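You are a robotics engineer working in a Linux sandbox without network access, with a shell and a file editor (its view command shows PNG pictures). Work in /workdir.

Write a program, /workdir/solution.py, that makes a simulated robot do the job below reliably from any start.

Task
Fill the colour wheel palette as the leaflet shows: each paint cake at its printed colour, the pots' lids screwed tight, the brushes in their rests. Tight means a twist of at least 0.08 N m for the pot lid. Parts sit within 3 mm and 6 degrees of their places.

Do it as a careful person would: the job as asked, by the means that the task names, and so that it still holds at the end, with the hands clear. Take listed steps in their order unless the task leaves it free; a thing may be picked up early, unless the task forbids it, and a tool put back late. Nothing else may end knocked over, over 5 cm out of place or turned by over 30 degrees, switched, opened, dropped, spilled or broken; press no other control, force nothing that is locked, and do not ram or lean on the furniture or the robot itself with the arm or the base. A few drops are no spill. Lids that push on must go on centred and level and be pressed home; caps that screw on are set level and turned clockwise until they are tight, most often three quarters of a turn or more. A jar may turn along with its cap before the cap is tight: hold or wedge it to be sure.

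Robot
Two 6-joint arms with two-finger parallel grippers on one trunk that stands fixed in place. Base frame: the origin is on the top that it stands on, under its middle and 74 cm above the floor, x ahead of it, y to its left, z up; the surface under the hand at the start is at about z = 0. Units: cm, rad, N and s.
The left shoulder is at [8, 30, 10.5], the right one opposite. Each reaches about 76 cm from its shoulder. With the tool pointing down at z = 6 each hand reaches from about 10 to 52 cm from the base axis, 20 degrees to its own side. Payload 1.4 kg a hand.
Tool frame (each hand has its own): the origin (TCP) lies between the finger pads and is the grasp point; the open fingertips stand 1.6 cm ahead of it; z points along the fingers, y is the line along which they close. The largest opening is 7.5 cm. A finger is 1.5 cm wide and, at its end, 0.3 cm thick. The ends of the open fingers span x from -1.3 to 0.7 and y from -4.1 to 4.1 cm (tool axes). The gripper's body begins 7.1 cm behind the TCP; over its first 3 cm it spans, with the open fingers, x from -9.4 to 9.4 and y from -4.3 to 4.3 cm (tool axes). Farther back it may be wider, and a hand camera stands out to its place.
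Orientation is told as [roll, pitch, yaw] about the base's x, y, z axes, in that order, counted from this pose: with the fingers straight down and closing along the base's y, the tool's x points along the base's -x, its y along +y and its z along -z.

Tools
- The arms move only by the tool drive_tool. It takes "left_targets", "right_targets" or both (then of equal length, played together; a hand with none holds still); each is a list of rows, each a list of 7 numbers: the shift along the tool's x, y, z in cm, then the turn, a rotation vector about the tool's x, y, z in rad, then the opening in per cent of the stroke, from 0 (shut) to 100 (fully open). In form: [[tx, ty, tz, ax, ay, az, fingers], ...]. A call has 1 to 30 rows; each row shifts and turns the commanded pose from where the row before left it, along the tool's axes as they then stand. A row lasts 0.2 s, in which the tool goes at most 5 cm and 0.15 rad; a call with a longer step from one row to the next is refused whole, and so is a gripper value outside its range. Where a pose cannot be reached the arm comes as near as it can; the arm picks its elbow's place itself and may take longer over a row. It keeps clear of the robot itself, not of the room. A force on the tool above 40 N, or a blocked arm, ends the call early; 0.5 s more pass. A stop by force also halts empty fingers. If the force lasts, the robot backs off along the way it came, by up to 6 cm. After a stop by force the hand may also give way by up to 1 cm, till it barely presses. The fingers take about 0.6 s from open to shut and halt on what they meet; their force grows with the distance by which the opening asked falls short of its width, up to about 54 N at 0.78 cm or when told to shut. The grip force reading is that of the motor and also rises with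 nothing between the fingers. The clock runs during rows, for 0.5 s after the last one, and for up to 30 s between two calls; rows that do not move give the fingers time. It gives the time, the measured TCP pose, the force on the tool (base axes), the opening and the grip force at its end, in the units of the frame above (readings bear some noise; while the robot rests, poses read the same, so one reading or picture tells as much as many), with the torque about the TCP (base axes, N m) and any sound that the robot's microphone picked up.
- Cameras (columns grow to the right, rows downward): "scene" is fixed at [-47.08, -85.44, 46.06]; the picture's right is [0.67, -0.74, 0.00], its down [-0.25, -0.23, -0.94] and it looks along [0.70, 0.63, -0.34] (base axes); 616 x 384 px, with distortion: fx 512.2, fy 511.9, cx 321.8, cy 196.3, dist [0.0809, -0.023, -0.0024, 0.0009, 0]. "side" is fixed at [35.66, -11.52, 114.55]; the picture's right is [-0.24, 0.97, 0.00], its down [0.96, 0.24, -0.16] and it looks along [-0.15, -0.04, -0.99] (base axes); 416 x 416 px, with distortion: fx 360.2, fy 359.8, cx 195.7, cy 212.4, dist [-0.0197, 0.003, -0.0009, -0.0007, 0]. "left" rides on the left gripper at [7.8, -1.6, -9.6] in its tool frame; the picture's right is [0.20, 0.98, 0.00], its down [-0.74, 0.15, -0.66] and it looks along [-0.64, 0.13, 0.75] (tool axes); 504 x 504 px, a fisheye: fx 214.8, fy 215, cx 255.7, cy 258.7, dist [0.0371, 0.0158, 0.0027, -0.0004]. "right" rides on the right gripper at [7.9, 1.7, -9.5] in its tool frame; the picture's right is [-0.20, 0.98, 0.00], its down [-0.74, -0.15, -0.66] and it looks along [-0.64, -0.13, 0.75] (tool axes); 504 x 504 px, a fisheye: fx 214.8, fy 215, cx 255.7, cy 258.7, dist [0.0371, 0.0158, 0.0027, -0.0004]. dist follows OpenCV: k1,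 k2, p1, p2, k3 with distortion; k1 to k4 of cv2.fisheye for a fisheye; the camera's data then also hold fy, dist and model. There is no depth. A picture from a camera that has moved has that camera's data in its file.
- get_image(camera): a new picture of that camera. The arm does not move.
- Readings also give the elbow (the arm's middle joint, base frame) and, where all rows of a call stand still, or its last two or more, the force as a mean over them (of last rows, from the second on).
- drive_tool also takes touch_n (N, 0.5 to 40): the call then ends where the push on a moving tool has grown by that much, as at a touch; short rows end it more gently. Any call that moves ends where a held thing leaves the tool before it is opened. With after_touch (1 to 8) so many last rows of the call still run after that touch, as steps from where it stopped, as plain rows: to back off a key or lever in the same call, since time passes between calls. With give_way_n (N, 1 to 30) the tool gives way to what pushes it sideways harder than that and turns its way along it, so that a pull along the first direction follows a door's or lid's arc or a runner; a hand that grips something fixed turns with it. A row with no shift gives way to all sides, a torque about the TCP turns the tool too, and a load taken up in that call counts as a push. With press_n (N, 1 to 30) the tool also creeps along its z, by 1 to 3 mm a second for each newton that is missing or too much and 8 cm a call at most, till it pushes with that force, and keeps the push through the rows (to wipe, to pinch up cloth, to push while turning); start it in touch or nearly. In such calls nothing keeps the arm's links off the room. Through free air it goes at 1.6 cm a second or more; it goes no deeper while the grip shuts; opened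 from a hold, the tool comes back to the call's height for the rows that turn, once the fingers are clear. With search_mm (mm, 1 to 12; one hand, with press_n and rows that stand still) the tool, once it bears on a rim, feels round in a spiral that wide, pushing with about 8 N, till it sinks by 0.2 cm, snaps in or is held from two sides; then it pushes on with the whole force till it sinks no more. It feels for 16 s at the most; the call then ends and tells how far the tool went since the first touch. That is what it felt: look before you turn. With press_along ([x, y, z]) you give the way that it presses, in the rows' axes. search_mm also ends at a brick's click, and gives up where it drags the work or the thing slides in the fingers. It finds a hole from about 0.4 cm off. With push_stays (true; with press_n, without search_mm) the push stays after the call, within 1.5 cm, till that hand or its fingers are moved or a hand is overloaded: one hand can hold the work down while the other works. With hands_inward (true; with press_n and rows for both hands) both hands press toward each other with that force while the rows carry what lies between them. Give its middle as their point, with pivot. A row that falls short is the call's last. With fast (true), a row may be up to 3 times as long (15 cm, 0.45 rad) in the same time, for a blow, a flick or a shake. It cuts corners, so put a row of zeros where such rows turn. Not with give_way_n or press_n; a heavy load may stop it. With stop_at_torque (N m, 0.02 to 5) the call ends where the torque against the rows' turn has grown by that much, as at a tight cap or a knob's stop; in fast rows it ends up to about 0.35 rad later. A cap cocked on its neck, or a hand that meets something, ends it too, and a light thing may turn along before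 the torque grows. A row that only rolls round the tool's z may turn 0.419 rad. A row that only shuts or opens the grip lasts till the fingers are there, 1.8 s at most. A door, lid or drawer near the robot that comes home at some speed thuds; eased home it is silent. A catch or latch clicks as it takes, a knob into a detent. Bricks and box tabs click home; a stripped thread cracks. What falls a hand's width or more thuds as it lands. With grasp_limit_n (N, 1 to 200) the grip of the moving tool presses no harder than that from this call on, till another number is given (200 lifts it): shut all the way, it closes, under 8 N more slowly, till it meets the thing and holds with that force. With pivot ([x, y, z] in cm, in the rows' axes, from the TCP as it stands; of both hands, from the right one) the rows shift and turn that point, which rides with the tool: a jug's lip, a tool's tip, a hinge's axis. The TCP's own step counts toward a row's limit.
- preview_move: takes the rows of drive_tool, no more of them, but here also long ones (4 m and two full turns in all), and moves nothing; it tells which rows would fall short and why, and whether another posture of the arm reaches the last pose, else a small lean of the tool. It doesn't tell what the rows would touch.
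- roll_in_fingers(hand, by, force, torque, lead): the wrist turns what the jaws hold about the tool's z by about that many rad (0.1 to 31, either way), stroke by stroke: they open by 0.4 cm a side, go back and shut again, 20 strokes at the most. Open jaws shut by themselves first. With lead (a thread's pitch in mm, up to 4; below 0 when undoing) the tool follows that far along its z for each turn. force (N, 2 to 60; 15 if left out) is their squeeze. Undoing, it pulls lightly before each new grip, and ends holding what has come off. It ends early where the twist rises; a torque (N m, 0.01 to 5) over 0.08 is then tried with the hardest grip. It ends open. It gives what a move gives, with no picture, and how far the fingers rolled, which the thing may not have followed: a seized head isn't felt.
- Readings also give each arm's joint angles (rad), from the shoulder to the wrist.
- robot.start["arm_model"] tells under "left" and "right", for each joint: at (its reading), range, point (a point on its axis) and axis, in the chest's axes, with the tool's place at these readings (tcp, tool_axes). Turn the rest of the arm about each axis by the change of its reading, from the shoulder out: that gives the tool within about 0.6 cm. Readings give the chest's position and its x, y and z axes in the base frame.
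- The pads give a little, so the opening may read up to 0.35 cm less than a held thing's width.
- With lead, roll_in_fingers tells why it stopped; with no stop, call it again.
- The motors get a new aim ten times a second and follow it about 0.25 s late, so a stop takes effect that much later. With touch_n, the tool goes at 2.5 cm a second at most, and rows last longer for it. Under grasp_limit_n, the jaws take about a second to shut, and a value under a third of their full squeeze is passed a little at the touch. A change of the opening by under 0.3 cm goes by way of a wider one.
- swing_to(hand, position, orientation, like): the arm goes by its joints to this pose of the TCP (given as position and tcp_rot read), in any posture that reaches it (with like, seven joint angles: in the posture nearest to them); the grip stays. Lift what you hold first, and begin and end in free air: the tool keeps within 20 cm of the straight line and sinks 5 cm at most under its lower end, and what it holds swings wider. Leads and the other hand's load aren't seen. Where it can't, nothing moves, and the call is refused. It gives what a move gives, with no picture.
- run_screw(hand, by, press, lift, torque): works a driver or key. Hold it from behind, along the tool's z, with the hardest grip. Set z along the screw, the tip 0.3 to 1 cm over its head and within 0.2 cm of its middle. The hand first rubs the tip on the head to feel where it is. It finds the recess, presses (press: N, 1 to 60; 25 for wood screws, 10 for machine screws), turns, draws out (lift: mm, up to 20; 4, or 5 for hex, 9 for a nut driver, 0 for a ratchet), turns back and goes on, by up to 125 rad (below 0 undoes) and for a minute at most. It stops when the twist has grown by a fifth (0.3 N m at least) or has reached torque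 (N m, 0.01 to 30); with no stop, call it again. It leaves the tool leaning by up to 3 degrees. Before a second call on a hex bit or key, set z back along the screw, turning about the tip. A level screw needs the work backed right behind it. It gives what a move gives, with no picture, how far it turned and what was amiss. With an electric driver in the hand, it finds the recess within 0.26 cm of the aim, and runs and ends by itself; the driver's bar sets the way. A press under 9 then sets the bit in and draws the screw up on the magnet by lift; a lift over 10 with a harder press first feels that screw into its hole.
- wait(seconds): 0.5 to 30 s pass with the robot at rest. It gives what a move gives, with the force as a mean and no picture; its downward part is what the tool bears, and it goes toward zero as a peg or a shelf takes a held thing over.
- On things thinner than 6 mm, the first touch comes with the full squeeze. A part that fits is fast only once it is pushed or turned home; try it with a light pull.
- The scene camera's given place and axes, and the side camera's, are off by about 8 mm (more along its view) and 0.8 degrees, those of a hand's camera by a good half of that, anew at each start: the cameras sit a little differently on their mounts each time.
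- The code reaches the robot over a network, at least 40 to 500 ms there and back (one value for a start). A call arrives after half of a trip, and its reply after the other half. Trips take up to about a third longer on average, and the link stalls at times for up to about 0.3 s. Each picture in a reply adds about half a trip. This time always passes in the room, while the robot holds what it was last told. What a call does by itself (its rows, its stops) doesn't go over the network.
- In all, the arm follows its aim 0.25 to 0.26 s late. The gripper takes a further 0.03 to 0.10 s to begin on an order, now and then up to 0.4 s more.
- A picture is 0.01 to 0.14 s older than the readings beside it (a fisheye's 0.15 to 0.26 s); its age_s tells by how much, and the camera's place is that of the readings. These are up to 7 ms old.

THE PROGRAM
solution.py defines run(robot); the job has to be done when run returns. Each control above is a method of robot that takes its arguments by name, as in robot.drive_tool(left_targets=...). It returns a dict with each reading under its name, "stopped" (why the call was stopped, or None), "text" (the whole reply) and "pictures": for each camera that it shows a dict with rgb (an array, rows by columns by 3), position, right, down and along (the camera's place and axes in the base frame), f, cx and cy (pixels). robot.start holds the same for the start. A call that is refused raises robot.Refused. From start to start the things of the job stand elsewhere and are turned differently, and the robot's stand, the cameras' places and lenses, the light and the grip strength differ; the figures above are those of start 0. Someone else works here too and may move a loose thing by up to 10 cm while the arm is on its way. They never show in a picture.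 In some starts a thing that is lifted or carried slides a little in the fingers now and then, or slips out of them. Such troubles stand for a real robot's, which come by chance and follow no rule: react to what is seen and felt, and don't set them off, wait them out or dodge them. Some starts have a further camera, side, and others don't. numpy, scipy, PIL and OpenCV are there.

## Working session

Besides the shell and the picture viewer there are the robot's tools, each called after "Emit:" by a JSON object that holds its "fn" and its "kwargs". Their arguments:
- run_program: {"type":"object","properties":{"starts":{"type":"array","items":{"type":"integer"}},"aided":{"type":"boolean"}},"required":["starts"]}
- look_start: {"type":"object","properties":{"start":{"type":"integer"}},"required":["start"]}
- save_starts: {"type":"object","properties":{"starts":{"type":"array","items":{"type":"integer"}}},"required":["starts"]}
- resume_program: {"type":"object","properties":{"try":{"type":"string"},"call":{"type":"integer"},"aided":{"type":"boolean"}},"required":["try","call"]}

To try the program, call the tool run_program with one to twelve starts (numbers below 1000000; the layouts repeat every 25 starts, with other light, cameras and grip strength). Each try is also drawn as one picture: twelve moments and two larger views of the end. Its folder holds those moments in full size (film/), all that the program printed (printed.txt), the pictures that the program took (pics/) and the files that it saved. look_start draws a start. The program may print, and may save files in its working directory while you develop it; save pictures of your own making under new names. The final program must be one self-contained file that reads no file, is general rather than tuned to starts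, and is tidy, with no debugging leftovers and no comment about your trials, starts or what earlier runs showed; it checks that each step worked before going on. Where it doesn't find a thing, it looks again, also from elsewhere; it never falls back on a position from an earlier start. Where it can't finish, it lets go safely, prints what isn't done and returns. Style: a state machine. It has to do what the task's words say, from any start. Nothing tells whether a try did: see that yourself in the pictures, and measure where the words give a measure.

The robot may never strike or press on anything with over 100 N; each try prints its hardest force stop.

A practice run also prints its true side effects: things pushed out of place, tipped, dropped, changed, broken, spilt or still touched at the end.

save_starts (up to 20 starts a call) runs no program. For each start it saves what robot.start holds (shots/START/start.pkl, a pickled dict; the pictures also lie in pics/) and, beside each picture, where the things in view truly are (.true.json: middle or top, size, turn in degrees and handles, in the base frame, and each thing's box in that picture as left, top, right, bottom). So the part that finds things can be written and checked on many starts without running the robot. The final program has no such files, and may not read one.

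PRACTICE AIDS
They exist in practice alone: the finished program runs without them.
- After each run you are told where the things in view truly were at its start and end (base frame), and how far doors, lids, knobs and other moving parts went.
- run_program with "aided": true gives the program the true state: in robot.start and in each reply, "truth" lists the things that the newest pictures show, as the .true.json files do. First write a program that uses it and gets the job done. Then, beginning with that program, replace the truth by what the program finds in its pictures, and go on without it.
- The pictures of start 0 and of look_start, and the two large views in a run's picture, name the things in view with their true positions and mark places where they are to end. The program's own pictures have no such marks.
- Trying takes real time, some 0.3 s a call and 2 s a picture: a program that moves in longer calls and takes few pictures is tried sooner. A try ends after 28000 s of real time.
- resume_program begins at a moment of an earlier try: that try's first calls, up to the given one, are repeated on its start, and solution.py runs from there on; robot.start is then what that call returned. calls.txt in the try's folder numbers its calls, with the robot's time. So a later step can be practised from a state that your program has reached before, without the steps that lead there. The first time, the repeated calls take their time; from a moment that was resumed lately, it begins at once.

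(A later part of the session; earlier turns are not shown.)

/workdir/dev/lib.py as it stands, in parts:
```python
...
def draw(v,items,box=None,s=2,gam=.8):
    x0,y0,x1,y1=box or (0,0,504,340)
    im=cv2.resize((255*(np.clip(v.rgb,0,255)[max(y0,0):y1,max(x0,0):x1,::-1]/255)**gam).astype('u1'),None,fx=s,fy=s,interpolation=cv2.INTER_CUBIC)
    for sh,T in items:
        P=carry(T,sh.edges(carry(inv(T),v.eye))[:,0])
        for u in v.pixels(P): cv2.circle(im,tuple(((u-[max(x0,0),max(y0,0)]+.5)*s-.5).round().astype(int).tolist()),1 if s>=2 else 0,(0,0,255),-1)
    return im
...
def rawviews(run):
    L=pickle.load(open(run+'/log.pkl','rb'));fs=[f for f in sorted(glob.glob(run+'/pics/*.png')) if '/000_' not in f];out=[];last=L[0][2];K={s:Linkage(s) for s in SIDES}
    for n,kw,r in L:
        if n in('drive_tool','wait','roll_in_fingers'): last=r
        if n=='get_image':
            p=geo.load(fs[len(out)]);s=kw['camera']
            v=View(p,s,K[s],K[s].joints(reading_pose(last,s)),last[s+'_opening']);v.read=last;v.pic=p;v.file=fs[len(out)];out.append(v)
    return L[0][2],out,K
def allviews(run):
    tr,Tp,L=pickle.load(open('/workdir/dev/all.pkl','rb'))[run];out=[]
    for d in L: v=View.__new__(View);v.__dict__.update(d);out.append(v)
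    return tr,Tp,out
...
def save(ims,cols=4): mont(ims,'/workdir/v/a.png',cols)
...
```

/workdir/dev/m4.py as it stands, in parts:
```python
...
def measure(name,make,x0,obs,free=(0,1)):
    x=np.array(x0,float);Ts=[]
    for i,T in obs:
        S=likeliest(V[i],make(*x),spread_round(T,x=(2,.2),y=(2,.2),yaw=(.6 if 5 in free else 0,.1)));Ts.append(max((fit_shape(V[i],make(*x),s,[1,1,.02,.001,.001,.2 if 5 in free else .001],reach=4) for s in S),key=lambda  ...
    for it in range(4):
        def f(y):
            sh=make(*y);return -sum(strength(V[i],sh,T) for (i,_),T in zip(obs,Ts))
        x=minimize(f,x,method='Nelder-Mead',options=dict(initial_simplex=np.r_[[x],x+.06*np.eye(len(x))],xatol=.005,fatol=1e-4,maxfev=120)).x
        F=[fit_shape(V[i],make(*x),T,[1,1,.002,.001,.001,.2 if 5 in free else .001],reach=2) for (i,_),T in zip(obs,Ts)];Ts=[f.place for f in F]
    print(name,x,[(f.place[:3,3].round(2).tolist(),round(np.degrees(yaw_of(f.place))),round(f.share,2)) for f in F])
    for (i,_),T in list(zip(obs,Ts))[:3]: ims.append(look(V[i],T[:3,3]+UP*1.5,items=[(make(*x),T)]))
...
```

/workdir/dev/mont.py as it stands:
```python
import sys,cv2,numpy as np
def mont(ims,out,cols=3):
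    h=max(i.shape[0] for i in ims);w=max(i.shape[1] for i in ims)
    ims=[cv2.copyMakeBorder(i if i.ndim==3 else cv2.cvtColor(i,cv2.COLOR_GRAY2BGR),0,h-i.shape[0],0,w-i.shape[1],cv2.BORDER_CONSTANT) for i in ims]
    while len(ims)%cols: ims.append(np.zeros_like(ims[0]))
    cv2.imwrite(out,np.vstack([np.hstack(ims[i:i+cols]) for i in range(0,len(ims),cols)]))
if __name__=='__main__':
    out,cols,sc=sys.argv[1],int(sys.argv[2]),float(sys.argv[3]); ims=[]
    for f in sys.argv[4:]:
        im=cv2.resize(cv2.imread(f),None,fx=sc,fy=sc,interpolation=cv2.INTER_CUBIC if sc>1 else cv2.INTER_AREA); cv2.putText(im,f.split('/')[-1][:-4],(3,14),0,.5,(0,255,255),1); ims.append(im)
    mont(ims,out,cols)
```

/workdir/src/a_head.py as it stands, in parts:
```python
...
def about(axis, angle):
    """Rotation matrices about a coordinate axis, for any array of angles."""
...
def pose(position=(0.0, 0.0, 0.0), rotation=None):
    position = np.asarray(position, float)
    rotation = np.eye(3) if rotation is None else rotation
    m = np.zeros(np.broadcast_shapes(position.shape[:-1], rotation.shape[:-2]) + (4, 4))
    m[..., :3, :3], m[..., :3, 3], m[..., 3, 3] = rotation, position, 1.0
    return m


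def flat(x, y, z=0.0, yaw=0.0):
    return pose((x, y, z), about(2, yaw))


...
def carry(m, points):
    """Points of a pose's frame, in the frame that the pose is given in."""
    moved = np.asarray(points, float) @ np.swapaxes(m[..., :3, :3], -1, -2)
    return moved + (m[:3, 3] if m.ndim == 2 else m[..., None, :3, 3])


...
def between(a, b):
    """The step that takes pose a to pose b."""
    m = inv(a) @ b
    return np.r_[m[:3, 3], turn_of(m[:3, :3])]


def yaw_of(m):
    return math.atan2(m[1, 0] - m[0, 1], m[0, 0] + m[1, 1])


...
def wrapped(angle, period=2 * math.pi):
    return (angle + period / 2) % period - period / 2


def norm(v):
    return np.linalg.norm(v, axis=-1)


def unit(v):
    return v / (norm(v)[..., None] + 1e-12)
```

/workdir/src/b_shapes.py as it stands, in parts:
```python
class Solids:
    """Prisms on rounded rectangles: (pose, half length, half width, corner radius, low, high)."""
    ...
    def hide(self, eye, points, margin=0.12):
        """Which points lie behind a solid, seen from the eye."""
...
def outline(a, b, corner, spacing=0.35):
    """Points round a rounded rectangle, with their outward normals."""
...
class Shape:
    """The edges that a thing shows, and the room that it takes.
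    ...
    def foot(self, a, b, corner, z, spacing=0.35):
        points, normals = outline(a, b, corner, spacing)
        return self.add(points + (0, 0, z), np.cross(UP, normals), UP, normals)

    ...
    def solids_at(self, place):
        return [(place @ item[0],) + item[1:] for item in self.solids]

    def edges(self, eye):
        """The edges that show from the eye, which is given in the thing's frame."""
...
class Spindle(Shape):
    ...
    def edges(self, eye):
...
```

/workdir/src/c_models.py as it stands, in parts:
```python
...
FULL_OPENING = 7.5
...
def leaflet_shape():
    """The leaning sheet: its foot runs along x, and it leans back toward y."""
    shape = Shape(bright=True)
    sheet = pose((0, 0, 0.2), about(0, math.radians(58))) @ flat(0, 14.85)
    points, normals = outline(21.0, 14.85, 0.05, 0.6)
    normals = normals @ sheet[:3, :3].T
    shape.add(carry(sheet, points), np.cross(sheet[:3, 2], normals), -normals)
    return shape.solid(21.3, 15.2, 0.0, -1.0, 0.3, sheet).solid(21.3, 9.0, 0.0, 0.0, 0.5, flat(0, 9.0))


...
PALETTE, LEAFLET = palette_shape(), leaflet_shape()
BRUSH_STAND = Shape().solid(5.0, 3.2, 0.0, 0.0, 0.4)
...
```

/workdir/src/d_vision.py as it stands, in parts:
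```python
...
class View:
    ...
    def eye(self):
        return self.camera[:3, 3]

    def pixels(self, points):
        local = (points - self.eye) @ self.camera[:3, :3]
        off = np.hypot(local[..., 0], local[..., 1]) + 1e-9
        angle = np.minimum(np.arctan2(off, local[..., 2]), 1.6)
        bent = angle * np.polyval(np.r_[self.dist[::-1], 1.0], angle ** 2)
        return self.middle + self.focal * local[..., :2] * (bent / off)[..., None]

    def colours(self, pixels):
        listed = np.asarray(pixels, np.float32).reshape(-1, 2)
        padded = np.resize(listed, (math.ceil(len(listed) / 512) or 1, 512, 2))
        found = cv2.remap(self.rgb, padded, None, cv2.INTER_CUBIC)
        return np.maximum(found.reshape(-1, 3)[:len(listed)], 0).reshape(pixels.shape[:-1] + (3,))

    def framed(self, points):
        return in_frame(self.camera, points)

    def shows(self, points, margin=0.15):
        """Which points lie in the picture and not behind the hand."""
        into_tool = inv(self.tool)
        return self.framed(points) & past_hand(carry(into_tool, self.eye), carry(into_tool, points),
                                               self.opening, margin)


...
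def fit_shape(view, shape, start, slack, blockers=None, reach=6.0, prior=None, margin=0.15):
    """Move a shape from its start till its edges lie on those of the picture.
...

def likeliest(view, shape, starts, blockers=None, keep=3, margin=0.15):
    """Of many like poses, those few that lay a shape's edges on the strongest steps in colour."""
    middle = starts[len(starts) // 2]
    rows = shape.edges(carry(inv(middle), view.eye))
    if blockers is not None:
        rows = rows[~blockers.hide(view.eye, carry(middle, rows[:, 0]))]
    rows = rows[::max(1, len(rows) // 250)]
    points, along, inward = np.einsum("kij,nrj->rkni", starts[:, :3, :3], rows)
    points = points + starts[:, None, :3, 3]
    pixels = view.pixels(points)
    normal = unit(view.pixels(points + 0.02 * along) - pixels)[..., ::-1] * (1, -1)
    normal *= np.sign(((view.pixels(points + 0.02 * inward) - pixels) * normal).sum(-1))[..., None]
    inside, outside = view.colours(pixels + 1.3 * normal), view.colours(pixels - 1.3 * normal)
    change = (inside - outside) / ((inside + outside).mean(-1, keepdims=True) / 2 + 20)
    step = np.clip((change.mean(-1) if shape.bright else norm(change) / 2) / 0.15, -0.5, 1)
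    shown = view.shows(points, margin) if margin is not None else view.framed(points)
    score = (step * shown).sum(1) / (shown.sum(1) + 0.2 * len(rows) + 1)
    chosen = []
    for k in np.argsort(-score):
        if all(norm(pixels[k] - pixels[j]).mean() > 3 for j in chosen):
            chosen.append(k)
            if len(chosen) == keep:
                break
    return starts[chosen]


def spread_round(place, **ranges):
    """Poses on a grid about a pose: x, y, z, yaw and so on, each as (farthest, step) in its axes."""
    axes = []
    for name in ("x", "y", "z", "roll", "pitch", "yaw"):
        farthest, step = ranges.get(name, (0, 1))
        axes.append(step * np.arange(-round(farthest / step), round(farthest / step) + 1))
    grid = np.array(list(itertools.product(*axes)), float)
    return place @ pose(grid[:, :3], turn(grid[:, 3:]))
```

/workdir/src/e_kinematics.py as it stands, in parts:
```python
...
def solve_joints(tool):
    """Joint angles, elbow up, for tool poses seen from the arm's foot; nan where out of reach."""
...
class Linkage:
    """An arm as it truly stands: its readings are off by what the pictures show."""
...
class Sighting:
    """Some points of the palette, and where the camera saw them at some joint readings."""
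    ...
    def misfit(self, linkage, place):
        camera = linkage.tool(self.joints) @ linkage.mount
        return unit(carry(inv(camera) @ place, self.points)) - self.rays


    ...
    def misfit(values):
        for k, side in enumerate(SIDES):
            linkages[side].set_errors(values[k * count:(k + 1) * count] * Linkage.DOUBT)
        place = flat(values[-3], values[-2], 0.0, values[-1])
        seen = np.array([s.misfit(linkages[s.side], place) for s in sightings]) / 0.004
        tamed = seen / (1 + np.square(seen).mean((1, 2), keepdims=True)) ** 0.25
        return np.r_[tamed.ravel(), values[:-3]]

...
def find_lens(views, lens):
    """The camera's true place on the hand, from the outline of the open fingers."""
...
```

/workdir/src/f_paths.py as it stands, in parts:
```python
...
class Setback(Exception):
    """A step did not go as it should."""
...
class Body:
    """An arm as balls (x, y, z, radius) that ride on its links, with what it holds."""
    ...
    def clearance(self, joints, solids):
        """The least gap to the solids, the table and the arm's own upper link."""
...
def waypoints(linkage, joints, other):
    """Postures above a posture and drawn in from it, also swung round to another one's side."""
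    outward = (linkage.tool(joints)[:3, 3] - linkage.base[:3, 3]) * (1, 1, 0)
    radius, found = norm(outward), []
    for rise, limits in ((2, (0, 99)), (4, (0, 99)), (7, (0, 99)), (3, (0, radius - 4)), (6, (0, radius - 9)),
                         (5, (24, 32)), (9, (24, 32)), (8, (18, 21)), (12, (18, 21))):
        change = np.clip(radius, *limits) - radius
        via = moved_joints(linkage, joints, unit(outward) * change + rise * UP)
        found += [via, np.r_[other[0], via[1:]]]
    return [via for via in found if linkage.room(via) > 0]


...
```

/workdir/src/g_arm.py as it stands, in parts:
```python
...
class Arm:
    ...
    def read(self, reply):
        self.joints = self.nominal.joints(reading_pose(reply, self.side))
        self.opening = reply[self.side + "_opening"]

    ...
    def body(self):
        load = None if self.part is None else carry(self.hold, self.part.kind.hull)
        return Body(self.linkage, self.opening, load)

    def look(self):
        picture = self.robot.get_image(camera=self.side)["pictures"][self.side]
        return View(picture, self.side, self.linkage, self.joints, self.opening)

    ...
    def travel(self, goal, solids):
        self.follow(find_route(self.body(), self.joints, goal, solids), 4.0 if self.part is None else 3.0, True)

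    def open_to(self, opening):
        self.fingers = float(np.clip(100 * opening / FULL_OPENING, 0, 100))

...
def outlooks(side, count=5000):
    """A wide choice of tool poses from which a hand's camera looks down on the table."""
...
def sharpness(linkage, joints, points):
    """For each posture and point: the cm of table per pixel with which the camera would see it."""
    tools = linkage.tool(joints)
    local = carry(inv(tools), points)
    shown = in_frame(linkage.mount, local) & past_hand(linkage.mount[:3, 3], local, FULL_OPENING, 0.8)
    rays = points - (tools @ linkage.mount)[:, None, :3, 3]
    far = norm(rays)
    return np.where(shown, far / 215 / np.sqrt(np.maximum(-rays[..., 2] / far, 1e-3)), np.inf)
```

```bash
cd /workdir; sed -i 's/(5, (24, 32)), (9, (24, 32)), (8, (18, 21)), (12, (18, 21))):/(5, (24, 32)), (9, (24, 32)), (8, (18, 21)), (12, (18, 21)), (8, (12, 14))):/' src/f_paths.py
cat > src/h_finding.py <<'E'


# ------------------------------------------------------------------ finding the palette and the leaflet

class Overhead:
    """A picture redrawn as from above, for things at one height."""

    STEP = 0.2

    def __init__(self, view, height, coarsest=0.3):
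        steps = np.arange(-50, 50, self.STEP)
        rough = view.eye * (1, 1, 0) + np.stack(np.meshgrid(steps[::10], steps[::10], [height]), -1)[:, :, 0]
        seen = rough[self.usable(view, rough, coarsest)]
        low, high = (seen.min(0) - 3, seen.max(0) + 3) if len(seen) else (view.eye - 6, view.eye + 6)
        axes = [np.arange(low[k], high[k], self.STEP) for k in (0, 1)]
        self.points = np.stack(np.meshgrid(*axes, [height]), -1)[:, :, 0]
        self.shown = self.usable(view, self.points, coarsest)
        self.rgb = cv2.remap(view.rgb, view.pixels(self.points).astype(np.float32), None, cv2.INTER_LINEAR)

    @staticmethod
    def usable(view, points, coarsest):
        return view.shows(points) & (grain(view.eye, points) < coarsest)

    def offsets(self, reach):
        """A square of offsets as complex numbers, to draw a pattern on."""
        steps = self.STEP * np.arange(-round(reach / self.STEP), round(reach / self.STEP) + 1)
        return steps + 1j * steps[:, None]

    @staticmethod
    def match(field, pattern):
        """The mean of a complex field times a pattern, round each point."""
        pattern = pattern / abs(pattern).sum()
        (a, b), (c, d) = [[cv2.filter2D(part.astype(np.float32), -1, piece.astype(np.float32))
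                           for piece in (pattern.real, pattern.imag)] for part in (field.real, field.imag)]
        return a - d + 1j * (b + c)

    def peaks(self, score, least, apart, most):
        size = 2 * round(apart / self.STEP) + 1
        score = np.where(self.shown, score, 0).astype(np.float32)
        found = np.argwhere((score >= cv2.dilate(score, np.ones((size, size)))) & (score > least))
        return sorted(map(tuple, found), key=lambda at: -score[at])[:most]


def grain(eye, points):
    """The cm of table that a pixel covers."""
    rays = points - eye
    far = norm(rays)
    return far / 215 / np.sqrt(np.maximum(-rays[..., 2] / far, 1e-3))


def best_fit(view, shape, starts, slack, blockers=None, reach=6.0, keep=3):
    fits = [fit_shape(view, shape, start, slack, blockers, reach)
            for start in likeliest(view, shape, starts, blockers, keep)]
    return max(fits, key=lambda fit: fit.share * fit.count / (fit.count + 10))


PALETTE_SLACK = [2.0, 2.0, 1.0, 0.06, 0.06, 0.08]


def is_palette(fit):
    return fit.share > 0.58 and fit.count > 120


def search_palette(view, blockers=None):
    """Find the palette anywhere in a picture, by the hues that go round its wheel."""
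    above = Overhead(view, BOARD_TOP)
    hue = above.rgb @ np.exp(2j * math.pi * np.arange(3) / 3) / (above.rgb.sum(-1) + 30) * above.shown
    offsets = above.offsets(4.6)
    score = above.match(hue, np.conj(offsets) / (abs(offsets) + 1e-6) * (abs(abs(offsets) - 3.85) < 0.7))
    for at in above.peaks(abs(score), 0.05, 4.0, 2):
        wheel = flat(*above.points[at][:2], 0.0, -np.angle(score[at]) - 0.1)
        starts = spread_round(wheel, x=(1.2, 0.3), y=(1.2, 0.3), yaw=(0.3, 0.025)) @ flat(*-WHEEL)
        fit = best_fit(view, PALETTE, starts, PALETTE_SLACK, blockers, 9.0)
        if is_palette(fit):
            return fit
    return None


def follow_palette(view, place, blockers=None):
    """Find the palette near where it was, or else anywhere in the picture."""
    fit = fit_shape(view, PALETTE, place, PALETTE_SLACK, blockers, 6.0)
    if fit.share < 0.72:
        starts = spread_round(place, x=(2.4, 0.3), y=(2.4, 0.3), yaw=(0.06, 0.03))
        fit = max(fit, best_fit(view, PALETTE, starts, PALETTE_SLACK, blockers, 9.0), key=lambda f: f.share)
    return fit if is_palette(fit) else search_palette(view, blockers)


def behind_palette(palette):
    """The middle of the palette's far edge, with y pointing away from the robot."""
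    away = flat(0, 0, 0, 0.0 if palette[:2, 1] @ palette[:2, 3] > 0 else math.pi)
    return palette @ away @ flat(0, BOARD_HALF[1])


def search_leaflet(views, palette):
    """Find the leaflet that stands behind the palette; all pictures have their say."""
    starts = spread_round(behind_palette(palette) @ flat(0, 5.0), x=(14, 0.5), y=(4.0, 0.3), yaw=(0.14, 0.02))
    slack = [1.0, 1.0, 0.3, 0.02, 0.005, 0.03]
    fits = [best_fit(view, LEAFLET, starts, slack, keep=2) for view in views]
    places = [fit.place for fit in fits if fit.share > 0.5 and fit.count > 30 and fit.spread[0] < 0.3]
    agreeing = [[p for p in places if norm(p[:2, 3] - place[:2, 3]) < 1.5] for place in places]
    best = max(agreeing, key=len, default=[])
    if len(best) < 2:
        return None
    return flat(*np.median([p[:2, 3] for p in best], axis=0), 0.0, yaw_of(sum(best)))
E
python - <<'E'
s=open('/workdir/src/g_arm.py').read()
s=s.replace('''    rays = points - (tools @ linkage.mount)[:, None, :3, 3]
    far = norm(rays)
    return np.where(shown, far / 215 / np.sqrt(np.maximum(-rays[..., 2] / far, 1e-3)), np.inf)
''','''    return np.where(shown, grain((tools @ linkage.mount)[:, None, :3, 3], points), np.inf)
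''')
open('/workdir/src/g_arm.py','w').write(s)
E
cat > dev/f1.py <<'E'
from lib import *
for run in ('005_start0','005_start4','005_start5','005_start10'):
    st,V,K=rawviews('/workdir/runs/'+run);pal=[t for t in st['truth'] if 'palette' in t['name']][0];Tp=flat(*pal['centre'][:2],0,np.radians(pal['yaw']));t=time.time();out=[]
    for v in V:
        f=search_palette(v);out.append('-' if f is None else '%.1f/%.0f'%(norm(f.place[:2,3]-Tp[:2,3]),np.degrees(wrapped(yaw_of(f.place)-yaw_of(Tp)))))
    print(run,' '.join(out),(time.time()-t)/len(V))
    tr,Tp,V=allviews(run);t=time.time()
    starts = spread_round(behind_palette(Tp) @ flat(0, 5.0), x=(14, 0.5), y=(4.0, 0.3), yaw=(0.14, 0.02));ims=[]
    for v in V[::3]:
        f=best_fit(v,LEAFLET,starts,[1.0, 1.0, 0.3, 0.02, 0.005, 0.03],keep=2);print('  ',between(behind_palette(Tp),f.place),round(f.share,2),f.count,f.spread[:2]);ims.append(draw(v,[(LEAFLET,f.place)],(0,0,504,504),.8))
    print(time.time()-t)
save(ims)
E
cd dev; python f1.py
```

```text
005_start0 0.6/-1 0.6/-1 0.4/-1 0.4/-1 - 0.6/-1 0.4/-1 0.6/-1 0.7/-1 0.4/-1 0.4/-1 0.6/-1 0.5/-1 0.4/-1 0.5/-1 0.7/-1 1.0/-2 1.0/-2 0.9/-2 - 0.8/-2 1.0/-2 0.74866107377139
   [10.501  5.554 -0.008 -0.     0.002 -0.023] 1.0 39 [1.    0.487]
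   [ 4.372  5.31   0.175  0.04  -0.    -0.035] 0.98 88 [0.162 0.09 ]
   [ 3.587  5.606 -0.114  0.001 -0.    -0.038] 0.97 57 [0.134 0.087]
   [14.511  1.533  0.077  0.     0.001 -0.164] 0.75 18 [0.396 0.425]
   [ 4.774  5.66  -0.06   0.036 -0.001 -0.035] 0.94 50 [0.378 0.402]
   [ 6.497  5.458 -0.019  0.     0.    -0.026] 1.0 48 [1.  0.4]
   [ 4.946  5.436 -0.096  0.004  0.002 -0.02 ] 0.98 65 [0.564 0.389]
   [ 4.06   5.05   0.368 -0.007 -0.005 -0.048] 0.99 118 [0.03  0.164]
46.041401624679565
005_start4 1.4/1 1.3/1 1.2/1 1.7/1 1.2/1 - 1.4/1 1.1/1 1.6/1 1.6/0 - 1.4/1 1.7/1 1.3/1 1.6/1 1.7/1 2.1/1 2.4/1 2.4/1 - 2.3/1 - 0.8005354404449463
   [-3.467  2.891  0.04   0.002  0.    -0.012] 0.96 24 [0.213 0.398]
   [-3.767  2.64   0.358  0.039  0.001 -0.012] 0.99 111 [0.115 0.036]
   [12.879  7.638  0.089  0.001  0.001 -0.059] 0.39 12 [0.392 0.601]
   [-2.987  3.28  -0.053  0.027  0.    -0.021] 0.99 74 [0.158 0.08 ]
   [-2.891  3.084 -0.011  0.02   0.002  0.012] 1.0 49 [0.34  0.445]
   [-3.416  2.858  0.044  0.012  0.    -0.01 ] 0.98 58 [0.305 0.402]
   [-3.878  3.092 -0.152  0.002 -0.004 -0.026] 0.99 99 [0.03 0.26]
   [-3.851  2.569  0.363  0.02  -0.002 -0.015] 0.98 86 [0.089 0.114]
44.085596799850464
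005_start5 0.4/-2 0.6/-3 0.6/-2 0.1/-2 0.3/-2 0.3/-2 0.1/-2 0.3/-2 0.3/-2 0.4/-2 0.2/-2 0.3/-2 0.6/-3 0.5/-2 0.4/-2 0.1/-2 1.1/-2 1.4/-2 0.9/-2 0.8/-2 1.4/-2 1.5/-2 0.6400920369408347
   [-1.366  2.643 -0.008  0.006 -0.001  0.032] 0.98 64 [0.33  0.421]
   [-0.471  2.647 -0.028  0.029  0.     0.028] 0.98 62 [0.268 0.361]
   [11.007  3.49  -0.054  0.    -0.     0.041] 0.9 36 [0.249 0.499]
   [-0.518  2.685 -0.027  0.014 -0.     0.03 ] 0.98 39 [0.259 0.372]
   [13.594  1.578 -0.067 -0.004  0.     0.044] 0.46 31 [0.409 0.396]
   [-0.518  2.456  0.018  0.03   0.001  0.038] 0.98 61 [0.28  0.367]
   [-1.055  2.572 -0.034 -0.001 -0.     0.032] 0.98 60 [0.044 0.327]
   [-1.064  3.951 -0.069 -0.001  0.001  0.11 ] 0.95 19 [0.096 0.576]
43.16261315345764
005_start10 0.8/-2 0.8/-2 0.8/-2 0.7/-2 0.8/-3 1.2/-2 1.0/-2 0.9/-2 0.5/-2 1.1/-2 1.0/-2 0.8/-3 1.1/-2 1.1/-2 1.0/-2 0.9/-3 1.4/1 - - - 1.5/2 1.5/1 0.6278461868112738
   [-0.107  2.314 -0.004  0.008  0.    -0.003] 0.98 41 [0.178 0.337]
   [-0.034  2.318  0.006  0.032  0.003  0.001] 1.0 60 [0.233 0.385]
   [-2.001  2.348  0.007 -0.     0.001  0.004] 1.0 53 [1.    0.431]
   [10.52   2.218 -0.015  0.001 -0.    -0.016] 0.98 46 [0.208 0.474]
   [-11.247   2.47   -0.046   0.011  -0.002  -0.01 ] 0.78 42 [0.166 0.423]
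   [ 0.051  2.213 -0.041  0.008 -0.001 -0.015] 1.0 55 [0.292 0.37 ]
   [-9.    4.4   0.    0.    0.    0.14] 0.0 0 [inf inf]
   [-0.381  2.232 -0.051  0.    -0.    -0.018] 0.98 47 [0.046 0.423]
44.05177974700928
```

View /workdir/v/a.png

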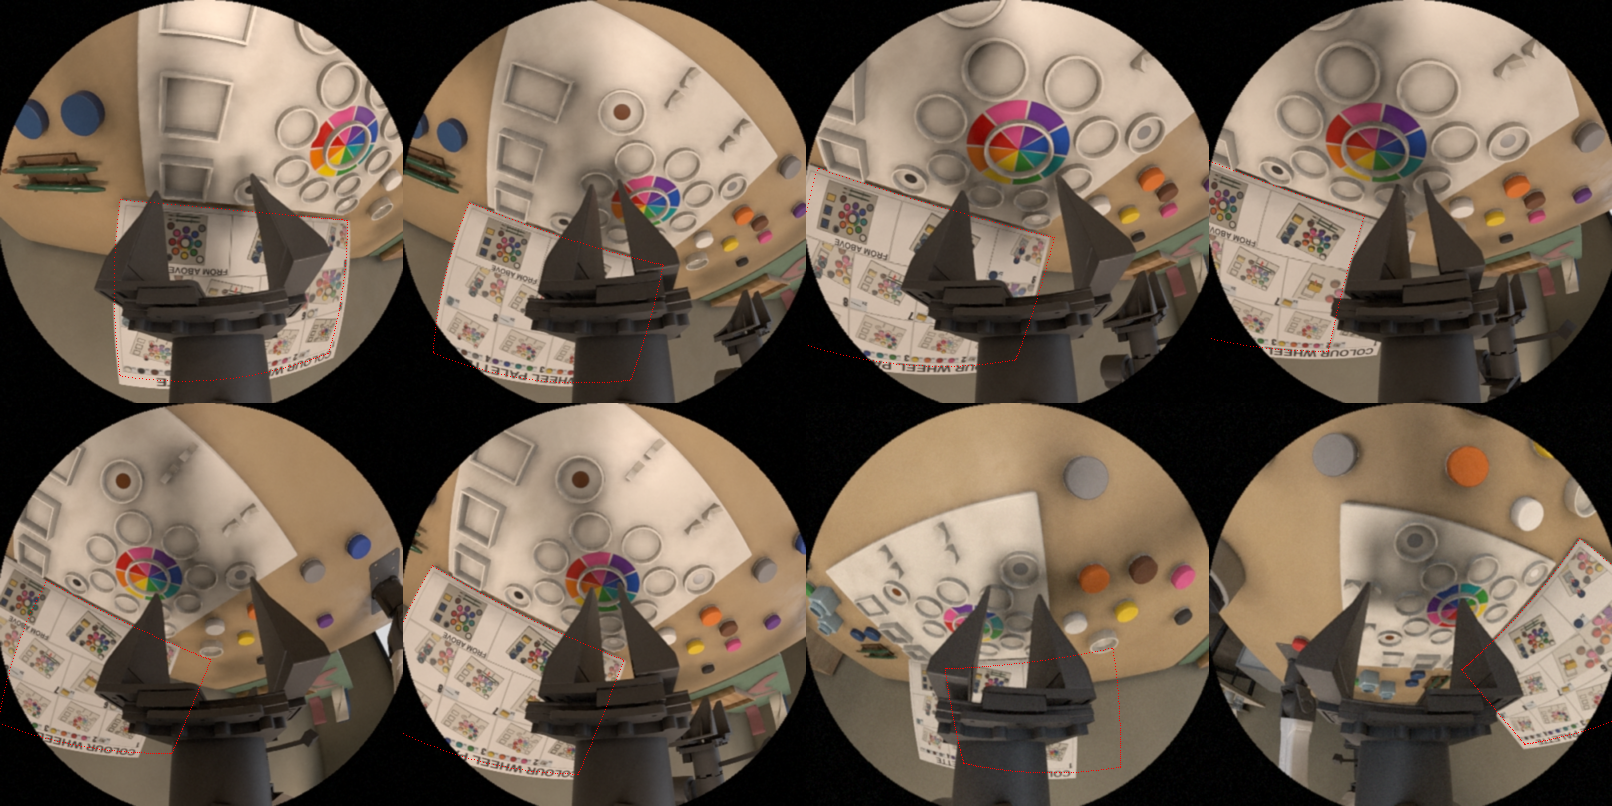

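```bash
cd /workdir; python - <<'E'
s=open('src/d_vision.py').read()
a=s.index('def likeliest(');b=s.index('def spread_round')
s=s[:a]+'''def edge_steps(view, shape, starts, blockers=None, margin=0.15):
    """For many like poses: the step in colour across each edge, whether it shows, and its pixel."""
    middle = starts[len(starts) // 2]
    rows = shape.edges(carry(inv(middle), view.eye))
    if blockers is not None:
        rows = rows[~blockers.hide(view.eye, carry(middle, rows[:, 0]))]
    rows = rows[::max(1, len(rows) // 200)]
    points = carry(starts, rows[:, 0])
    pixels = view.pixels(points)
    normal = unit(view.pixels(carry(starts, rows[:, 0] + 0.02 * rows[:, 1])) - pixels)[..., ::-1] * (1, -1)
    inward = view.pixels(carry(starts, rows[:, 0] + 0.02 * rows[:, 2])) - pixels
    normal *= np.sign((inward * normal).sum(-1))[..., None]
    inside, outside = view.colours(pixels + 1.3 * normal), view.colours(pixels - 1.3 * normal)
    change = (inside - outside) / ((inside + outside).mean(-1, keepdims=True) / 2 + 20)
    step = np.clip((change.mean(-1) if shape.bright else norm(change) / 2) / 0.15, -0.5, 1)
    return step, view.shows(points, margin) if margin is not None else view.framed(points), pixels


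def likeliest(view, shape, starts, blockers=None, keep=3, margin=0.15):
    """Of many like poses, those few that lay a shape's edges on the strongest steps in colour."""
    step, shown, pixels = edge_steps(view, shape, starts, blockers, margin)
    score = (step * shown).sum(1) / (shown.sum(1) + 0.2 * shown.shape[1] + 1)
    chosen = []
    for k in np.argsort(-score):
        if all(norm(pixels[k] - pixels[j]).sum() > 3 * shown.shape[1] for j in chosen):
            chosen.append(k)
            if len(chosen) == keep:
                break
    return starts[chosen]


'''+s[b:]
open('src/d_vision.py','w').write(s)
E
cat > dev/f2.py <<'E'
from lib import *
from scipy.optimize import minimize
def leaf(w,h,lean,z):
    shape = Shape(bright=True)
    sheet = pose((0, 0, z), about(0, math.radians(90-lean))) @ flat(0, h/2)
    points, normals = outline(w/2, h/2, 0.05, 0.6)
    normals = normals @ sheet[:3, :3].T
    return shape.add(carry(sheet, points), np.cross(sheet[:3, 2], normals), -normals)
ims=[]
for run,x0 in (('005_start0',[4.2,5.4,-.03]),('005_start4',[-3.6,2.8,-.015]),('005_start5',[-.8,2.6,.03]),('005_start10',[0,2.3,0])):
    tr,Tp,V=allviews(run);B=behind_palette(Tp)
    def f(x):
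        sh=leaf(x[3],x[4],x[5]*10,x[6]);T=(B@flat(x[0],x[1],0,x[2]/20))[None];s=0
        for v in V: a,b,_=edge_steps(v,sh,T);s+=(np.tanh(a*1.0)*b).sum()
        return -s/len(sh.lines)
    best=None
    for w,h in ((42,29.7),(43.5,31),(43,32.5)):
        x=np.array([x0[0],x0[1],x0[2]*20,w,h,3.1,.3]);r=minimize(f,x,method='Nelder-Mead',options=dict(initial_simplex=np.r_[[x],x+.4*np.eye(7)],maxfev=300))
        print(run,r.x,r.fun);best=r if best is None or r.fun<best.fun else best
    x=best.x
    for v in (V[0],V[21]): ims.append(draw(v,[(leaf(x[3],x[4],x[5]*10,x[6]),B@flat(x[0],x[1],0,x[2]/20))],(0,0,504,504),.8))
save(ims)
E
cd dev; time python f2.py
```

```text
005_start0 [ 4.155  5.298 -0.615 42.409 29.695  3.046  0.366] -3.204119920730591
005_start0 [ 4.253  5.446 -0.646 42.516 31.363  3.057  0.314] -3.1402406692504883
005_start0 [ 4.348  5.472 -0.565 42.719 32.58   3.109  0.276] -3.042187213897705
005_start4 [-3.702  2.782 -0.317 42.095 29.865  2.94   0.403] -3.313385486602783
005_start4 [-3.767  2.781 -0.45  42.213 32.047  3.127  0.468] -3.1988306045532227
005_start4 [-3.699  2.792 -0.341 42.234 33.26   3.082  0.386] -3.1679468154907227
005_start5 [-0.872  2.571  0.683 42.293 29.661  2.895  0.335] -3.109487771987915
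005_start5 [-0.848  2.753  0.782 42.647 31.593  2.966  0.17 ] -3.0064785480499268
005_start5 [-0.744  2.594  0.68  42.699 32.681  2.991  0.364] -2.933213233947754
005_start10 [-0.347  2.168 -0.095 42.417 29.938  2.984  0.441] -2.8913142681121826
005_start10 [ 0.047  2.31   0.052 43.135 30.909  2.952  0.259] -2.567483425140381
005_start10 [-0.266  2.11  -0.015 42.315 33.041  2.975  0.439] -2.762265682220459
real	0m36.475s
user	0m35.823s
sys	0m0.776s
```

```bash
cd /workdir; python - <<'E'
s=open('src/c_models.py').read()
s=s.replace("pose((0, 0, 0.2), about(0, math.radians(58))) @ flat(0, 14.85)","pose((0, 0, 0.35), about(0, math.radians(60))) @ flat(0, 14.9)").replace("outline(21.0, 14.85, 0.05, 0.6)","outline(21.15, 14.9, 0.05, 0.6)")
open('src/c_models.py','w').write(s)
s=open('src/h_finding.py').read()
s=s[:s.index('def search_leaflet')]+'''def search_leaflet(views, palette):
    """Find the leaflet that stands behind the palette; all pictures have their say."""
    place = behind_palette(palette) @ flat(0, 5.0)
    for ranges in (dict(x=(12, 6), y=(4.0, 0.25), yaw=(0.14, 0.02)), dict(x=(18, 0.25)),
                   dict(x=(0.6, 0.2), y=(0.6, 0.2), yaw=(0.03, 0.01))):
        starts = spread_round(place, **ranges)
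        steps, shown = np.concatenate([edge_steps(view, LEAFLET, starts)[:2] for view in views], -1)
        score = (steps * shown).sum(1) / (shown.sum(1) + 60)
        place = starts[score.argmax()]
    return place if score.max() > 0.55 else None
'''
open('src/h_finding.py','w').write(s)
E
cat > src/j_scene.py <<'E'


# ------------------------------------------------------------------ what is known of the table

class Scene:
    """The palette, the leaflet and the parts, where they were last seen."""

    def __init__(self):
        self.palette = self.leaflet = self.stand = None
        self.parts = []

    def furniture(self):
        items = list(FIXTURES)
        if self.palette is not None:
            items += PALETTE.solids_at(self.palette)
            if self.leaflet is None:
                for aside in (-14.0, 14.0):
                    items += LEAFLET.solids_at(behind_palette(self.palette) @ flat(aside, 1.0))
            else:
                items += LEAFLET.solids_at(self.leaflet)
            items.append((self.wall() @ flat(0, 10.0), 150.0, 10.0, 0.0, 0.0, 150.0))
        return items

    def wall(self):
        return behind_palette(self.palette) @ flat(0, 22.0) if self.leaflet is None else self.leaflet @ flat(0, 20.0)

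    def things(self, without=()):
        items = [] if self.stand is None else BRUSH_STAND.solids_at(self.stand)
        for part in self.parts:
            if part.place is not None and part not in without:
                items += part.kind.shape.solids_at(part.place)
        return items

    def table_points(self, step=4.0):
        """Points of the table at which a part may lie."""
        points = np.stack(np.meshgrid(np.arange(-24, 86, step), np.arange(-100, 60, step), [1.0]), -1).reshape(-1, 3)
        reach = np.minimum(*[norm(points - Linkage(side).foot[:3, 3]) for side in SIDES])
        before_wall = carry(inv(self.wall()), points)[:, 1] < 0
        return points[(reach < 78) & before_wall & (Solids(self.furniture()).gap(points) > 0.6)]
E
cat > src/k_job.py <<'E'


# ------------------------------------------------------------------ the job

class Job:
    """A state machine: each state does one step, checks it and gives the next state."""

    def __init__(self, robot):
        self.arms = {side: Arm(robot, side) for side in SIDES}
        self.outlooks = {side: outlooks(side) for side in SIDES}
        self.scene = Scene()
        self.arm = self.arms["right"]
        self.views = []

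    def run(self):
        state = self.find_palette
        while state is not None:
            state = state()

    # -- helpers

    def obstacles(self, arm, without=()):
        """What the arm has to keep clear of; an arm that is not at work is taken as parked."""
        other = next(a for a in self.arms.values() if a is not arm)
        joints = other.joints if arm is self.arm else self.parking(other)
        return Solids(self.scene.furniture() + self.scene.things(without) + other.body().solids(joints))

    def parking(self, arm):
        outward = -SIDES[arm.side]
        postures = np.array([solve_joints(pose(about(2, swing) @ (17.0, 0, 14.0), about(2, swing) @ TOOL_DOWN))
                             for swing in outward * np.array([1.0, 0.7, 0.4, 0.1, -0.2, -0.5])])
        gaps = arm.body().clearance(postures, Solids(self.scene.furniture()[len(FIXTURES):]))
        return postures[np.argmax(np.minimum(gaps, 1.5))]

    def use(self, arm):
        """Put an arm to work, with the other one parked."""
        if arm is not self.arm:
            self.go(self.parking(self.arm))
            self.arm = arm

    def go(self, joints):
        self.arm.travel(joints, self.obstacles(self.arm, [self.arm.part]))

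    def look_from(self, arm, joints):
        self.use(arm)
        arm.open_to(FULL_OPENING)
        self.go(joints)
        self.views.append(arm.look())
        return self.views[-1]

    def clear_outlooks(self, arm):
        joints = self.outlooks[arm.side]
        return joints[Body(arm.linkage, FULL_OPENING).clearance(joints, self.obstacles(arm)) > 2.0]

    # -- states: getting to know the table

    def find_palette(self):
        for radius, pitch in ((24.0, 0.2), (19.0, 0.05), (25.0, 0.45)):
            for swing in (0.5, 0.15, 0.85, -0.3):
                tool = pose(about(2, swing) @ (radius, 0, 15.0), about(2, swing) @ about(1, -pitch) @ TOOL_DOWN)
                fit = search_palette(self.look_from(self.arm, solve_joints(tool)))
                if fit is not None:
                    self.scene.palette = flat(*fit.place[:2, 3], 0.0, yaw_of(fit.place))
                    return self.calibrate
        raise Setback("the palette is nowhere to be seen")

    def calibrate(self):
        sightings = []
        for side in ("right", "left"):
            arm = self.arms[side]
            joints = self.clear_outlooks(arm)
            points = carry(self.scene.palette, PALETTE.lines[::12, 0])
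            seen = (sharpness(arm.linkage, joints, points) < 0.2).mean(1)
            joints = joints[np.argsort(-seen)[:min(120, max(25, (seen > 0.6).sum()))]]
            chosen, fits = [joints[0]], []
            while len(fits) < 6:
                if len(chosen) > 14:
                    raise Setback("the %s camera does not make out the palette" % side)
                view = self.look_from(arm, chosen[-1])
                fit = follow_palette(view, self.scene.palette)
                if fit is not None:
                    fits.append((view, fit.place))
                apart = norm((joints[:, None] - np.array(chosen)) * (1, 1, 1, 1, 1, 0.4)).min(1)
                chosen.append(joints[apart.argmax()])
            arm.linkage.lens = find_lens([view for view, _ in fits], arm.linkage.lens)
            sightings += [Sighting(view, place) for view, place in fits]
            linkages = {side: arm.linkage for side, arm in self.arms.items()}
            self.scene.palette = calibrate(linkages, sightings, self.scene.palette)
        for view in self.views:
            view.aim(linkages[view.side])
        self.sightings = sightings
        return self.find_leaflet

    def find_leaflet(self):
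        self.scene.leaflet = search_leaflet(self.views, self.scene.palette)
        return self.survey

    def survey(self):
        points = self.scene.table_points()
        wanted = np.exp(-(norm(points - self.scene.palette[:3, 3]) / 34.0) ** 2)
        solids = Solids(self.scene.furniture())

        def note(view):
            seen = view.shows(points, 0.8) & (grain(view.eye, points) < 0.17) & ~solids.hide(view.eye, points)
            wanted[seen] *= 0.03

        for view in self.views:
            note(view)
        choices = {}
        for side, arm in self.arms.items():
            joints = self.clear_outlooks(arm)
            choices[side] = joints, sharpness(arm.linkage, joints, points) < 0.16
        for _ in range(16):
            gains = {side: seen @ wanted * (1.0 if side == self.arm.side else 0.4) for side, (_, seen) in choices.items()}
            side = max(gains, key=lambda side: gains[side].max())
            best = gains[side].argmax()
            wanted[choices[side][1][best]] *= 0.5
            try:
                note(self.look_from(self.arms[side], choices[side][0][best]))
            except Setback as e:
                print(e)
            choices[side][1][best] = False
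        return None


def run(robot):
    Job(robot).run()
E
cat > dev/hooks.py <<'E'


import pickle as _pk, time as _tm, traceback as _tb
class Logged:
    def __init__(s,r): s._r=r; s.log=[]; s.start=r.start; s.Refused=r.Refused; s.log.append(('start',{},s._cl(r.start)))
    def _cl(s,r): return {k:(v if k!='pictures' else {c:{a:b for a,b in p.items() if a!='rgb'} for c,p in v.items()}) for k,v in r.items()}
    def __getattr__(s,n):
        f=getattr(s._r,n)
        def g(**kw):
            r=f(**kw); s.log.append((n,kw,s._cl(r))); return r
        return g
def run(robot):
    robot=Logged(robot);job=Job(robot);t=_tm.time()
    follow=Arm.follow
    def f(arm,path,*a,**k):
        q0,aim0=arm.joints,arm.aim
        try: follow(arm,path,*a,**k)
        finally: robot.log.append(('note',dict(side=arm.side,q0=q0,aim0=aim0,path=np.array(path),q=arm.joints),None))
    Arm.follow=f
    try: job.run()
    except Exception: _tb.print_exc()
    finally:
        _pk.dump(robot.log,open('log.pkl','wb'))
        _pk.dump(dict(palette=job.scene.palette,leaflet=job.scene.leaflet,link={s:(a.linkage.lens,a.linkage.errors) for s,a in job.arms.items()}),open('job.pkl','wb'))
        print('real',round(_tm.time()-t),'cpu',round(_tm.process_time()),'calls',sum(n!='note' for n,_,_ in robot.log),'pics',sum(n=='get_image' for n,_,_ in robot.log),'leaflet',job.scene.leaflet is not None)
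        if hasattr(job,'sightings'): print(np.array([np.sqrt((s.misfit(job.arms[s.side].linkage,job.scene.palette)**2).sum(1).mean())*215 for s in job.sightings]).round(1))
E
cat > build.sh <<'E'
#!/bin/sh
cd /workdir; cat src/[a-z]_*.py > solution.py
[ "$1" = dev ] && cat dev/hooks.py >> solution.py
python -c "import ast;ast.parse(open('/workdir/solution.py').read())"; wc -l solution.py
E
chmod +x build.sh; ./build.sh dev
```

```text
1196 solution.py
```

Emit:
{"fn": "run_program", "kwargs": {"starts": [0,2,20], "aided": true}}

```text
start 0: the program ran to its end; ended at 188 s after 68 calls; force stops 0; side effects: none; picture: runs/007_start0/film.png
truly, at the start (base frame, cm): colour wheel palette middle [31.7, -18.6, 1.3], turned -88.0 degrees; yellow paint cake middle [44.3, 13.0, 0.9], turned 129.0 degrees; orange paint cake middle [29.4, 6.1, 0.9], turned -100.0 degrees; red paint cake middle [13.3, -38.4, 0.9], turned -7.0 degrees; pink paint cake middle [24.4, 23.9, 0.9], turned 141.0 degrees; purple paint cake middle [15.5, 21.6, 0.9], turned -1.0 degrees; blue paint cake middle [14.9, 11.1, 0.9], turned 111.0 degrees; teal paint cake middle [22.0, -45.0, 0.9], turned 97.0 degrees; green paint cake middle [13.3, -49.4, 0.9], turned 43.0 degrees; white paint cake middle [37.2, 2.8, 0.9], turned -62.0 degrees; black paint cake middle [37.4, 10.0, 0.9], turned 84.0 degrees; brown paint cake middle [23.0, 15.2, 0.9], turned -107.0 degrees; grey paint cake middle [10.5, -4.7, 0.9], turned -102.0 degrees; mixing dish middle [47.2, 4.7, 1.0], turned -122.0 degrees; water pot middle [31.4, -44.6, 2.5], turned -94.0 degrees; water pot middle [34.0, -51.2, 2.5], turned -87.0 degrees
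truly, at the end (base frame, cm): colour wheel palette middle [31.7, -18.6, 1.3], turned -88.0 degrees; yellow paint cake middle [44.3, 13.0, 0.9], turned 129.0 degrees; orange paint cake middle [29.4, 6.1, 0.9], turned -100.0 degrees; red paint cake middle [13.3, -38.4, 0.9], turned -7.0 degrees; pink paint cake middle [24.4, 23.9, 0.9], turned 141.0 degrees; purple paint cake middle [15.5, 21.6, 0.9], turned -1.0 degrees; blue paint cake middle [14.9, 11.1, 0.9], turned 111.0 degrees; teal paint cake middle [22.0, -45.0, 0.9], turned 97.0 degrees; green paint cake middle [13.3, -49.4, 0.9], turned 43.0 degrees; white paint cake middle [37.2, 2.8, 0.9], turned -62.0 degrees; black paint cake middle [37.4, 10.0, 0.9], turned 84.0 degrees; brown paint cake middle [23.0, 15.2, 0.9], turned -107.0 degrees; grey paint cake middle [10.5, -4.7, 0.9], turned -102.0 degrees; mixing dish middle [47.2, 4.7, 1.0], turned -122.0 degrees; water pot middle [31.4, -44.6, 2.5], turned -94.0 degrees; water pot middle [34.0, -51.2, 2.5], turned -87.0 degrees
no clear way for the arm
real 267 cpu 14 calls 69 pics 28 leaflet True
[0.8 0.2 0.6 1.  0.5 0.6 0.8 0.7 0.4 1.2 0.8 0.9]

start 2: the program ran to its end; ended at 215 s after 75 calls; force stops 0; side effects: none; picture: runs/007_start2/film.png
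truly, at the start (base frame, cm): colour wheel palette middle [34.4, -18.4, 1.3], turned -43.0 degrees; yellow paint cake middle [19.6, 10.8, 0.9], turned -26.0 degrees; orange paint cake middle [15.9, -4.0, 0.9], turned -48.0 degrees; red paint cake middle [43.6, -42.9, 0.9], turned 143.0 degrees; pink paint cake middle [2.5, 16.5, 0.9], turned -139.0 degrees; purple paint cake middle [-10.8, 1.7, 0.9], turned 10.0 degrees; blue paint cake middle [6.9, -7.0, 0.9], turned 42.0 degrees; teal paint cake middle [39.0, -48.5, 0.9], turned -141.0 degrees; green paint cake middle [49.8, -59.4, 0.9], turned -120.0 degrees; white paint cake middle [19.8, 1.5, 0.9], turned -49.0 degrees; black paint cake middle [10.1, 14.5, 0.9], turned 28.0 degrees; brown paint cake middle [8.8, 2.9, 0.9], turned -63.0 degrees; grey paint cake middle [10.4, -12.6, 0.9], turned 164.0 degrees; mixing dish middle [-2.7, -14.8, 1.0], turned 177.0 degrees; water pot middle [50.7, -37.1, 2.5], turned -10.0 degrees; water pot middle [53.1, -47.9, 2.5], turned -59.0 degrees
truly, at the end (base frame, cm): colour wheel palette middle [34.4, -18.4, 1.3], turned -43.0 degrees; yellow paint cake middle [19.6, 10.8, 0.9], turned -26.0 degrees; orange paint cake middle [15.9, -4.0, 0.9], turned -48.0 degrees; red paint cake middle [43.6, -42.9, 0.9], turned 143.0 degrees; pink paint cake middle [2.5, 16.5, 0.9], turned -139.0 degrees; purple paint cake middle [-10.8, 1.7, 0.9], turned 10.0 degrees; blue paint cake middle [6.9, -7.0, 0.9], turned 42.0 degrees; teal paint cake middle [39.0, -48.5, 0.9], turned -141.0 degrees; green paint cake middle [49.8, -59.4, 0.9], turned -120.0 degrees; white paint cake middle [19.8, 1.5, 0.9], turned -49.0 degrees; black paint cake middle [10.1, 14.5, 0.9], turned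 28.0 degrees; brown paint cake middle [8.8, 2.9, 0.9], turned -63.0 degrees; grey paint cake middle [10.4, -12.6, 0.9], turned 164.0 degrees; mixing dish middle [-2.7, -14.8, 1.0], turned 177.0 degrees; water pot middle [50.7, -37.1, 2.5], turned -10.0 degrees; water pot middle [53.1, -47.9, 2.5], turned -59.0 degrees
real 318 cpu 21 calls 76 pics 32 leaflet False
[0.4 0.9 0.3 1.3 1.3 2.7 1.2 1.2 2.  0.9 2.8 1.1]

start 20: the program ran to its end; ended at 215 s after 74 calls; force stops 0; side effects: none; picture: runs/007_start20/film.png
truly, at the start (base frame, cm): colour wheel palette middle [31.3, -14.5, 1.3], turned 87.0 degrees; yellow paint cake middle [35.4, 17.8, 0.9], turned -34.0 degrees; orange paint cake middle [16.6, 8.6, 0.9], turned -111.0 degrees; red paint cake middle [18.4, -37.0, 0.9], turned 13.0 degrees; pink paint cake middle [34.3, 26.4, 0.9], turned -91.0 degrees; purple paint cake middle [24.2, 30.2, 0.9], turned -97.0 degrees; blue paint cake middle [13.1, 16.4, 0.9], turned -99.0 degrees; teal paint cake middle [19.3, -45.2, 0.9], turned -140.0 degrees; green paint cake middle [10.5, -47.1, 0.9], turned -47.0 degrees; white paint cake middle [30.3, 10.4, 0.9], turned 46.0 degrees; black paint cake middle [22.7, 23.1, 0.9], turned 120.0 degrees; brown paint cake middle [29.2, 17.6, 0.9], turned -83.0 degrees; grey paint cake middle [22.6, 14.6, 0.9], turned -99.0 degrees; mixing dish middle [44.3, 27.1, 1.0], turned 15.0 degrees; water pot middle [26.8, -36.8, 2.5], turned -74.0 degrees; water pot middle [29.3, -53.0, 2.5], turned 127.0 degrees
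truly, at the end (base frame, cm): colour wheel palette middle [31.3, -14.5, 1.3], turned 87.0 degrees; yellow paint cake middle [35.4, 17.8, 0.9], turned -34.0 degrees; orange paint cake middle [16.6, 8.6, 0.9], turned -111.0 degrees; red paint cake middle [18.4, -37.0, 0.9], turned 13.0 degrees; pink paint cake middle [34.3, 26.4, 0.9], turned -91.0 degrees; purple paint cake middle [24.2, 30.2, 0.9], turned -97.0 degrees; blue paint cake middle [13.1, 16.4, 0.9], turned -99.0 degrees; teal paint cake middle [19.3, -45.2, 0.9], turned -140.0 degrees; green paint cake middle [10.5, -47.1, 0.9], turned -47.0 degrees; white paint cake middle [30.3, 10.4, 0.9], turned 46.0 degrees; black paint cake middle [22.7, 23.1, 0.9], turned 120.0 degrees; brown paint cake middle [29.2, 17.6, 0.9], turned -83.0 degrees; grey paint cake middle [22.6, 14.6, 0.9], turned -99.0 degrees; mixing dish middle [44.3, 27.1, 1.0], turned 15.0 degrees; water pot middle [26.8, -36.8, 2.5], turned -74.0 degrees; water pot middle [29.3, -53.0, 2.5], turned 127.0 degrees
real 312 cpu 20 calls 75 pics 31 leaflet True
[1.5 1.6 1.3 1.  0.9 1.3 0.8 0.5 0.4 1.  1.3 0.9]
```

```bash
cd /workdir; head -50 runs/007_start2/calls.txt | cut -c1-110; ls runs/007_start2
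```

```text
1 2.0 s drive_tool
2 2.1 s get_image
3 7.1 s drive_tool
4 7.2 s get_image
5 14.4 s drive_tool
6 15.4 s drive_tool
7 15.5 s get_image
8 18.9 s drive_tool
9 19.0 s get_image
10 24.1 s drive_tool
11 24.3 s get_image
12 29.9 s drive_tool
13 30.0 s get_image
14 34.4 s drive_tool
15 34.5 s get_image
16 39.6 s drive_tool
17 42.6 s drive_tool
18 42.7 s get_image
19 48.9 s drive_tool
20 49.0 s get_image
21 55.6 s drive_tool
22 55.7 s get_image
23 62.3 s drive_tool
24 62.4 s get_image
25 66.3 s drive_tool
26 66.5 s get_image
27 69.8 s drive_tool
28 69.9 s get_image
29 73.0 s drive_tool
30 73.1 s get_image
31 77.3 s drive_tool
32 77.4 s get_image
33 84.5 s drive_tool
34 84.5 s get_image
35 97.5 s drive_tool
36 97.6 s get_image
37 102.3 s drive_tool
38 104.7 s drive_tool
39 104.8 s get_image
40 107.8 s drive_tool
41 107.8 s get_image
42 113.1 s drive_tool
43 113.2 s get_image
44 119.2 s drive_tool
45 119.3 s get_image
46 126.0 s drive_tool
47 128.0 s drive_tool
48 128.1 s get_image
49 135.6 s drive_tool
50 140.6 s drive_tool
calls.txt
film
film.png
job.pkl
log.pkl
pics
printed.txt
solution.py
```

```bash
cd /workdir; python dev/mont.py v/a.png 7 0.48 $(ls runs/007_start2/pics/*.png | grep -v /000_)
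```

```text
(no output)
```

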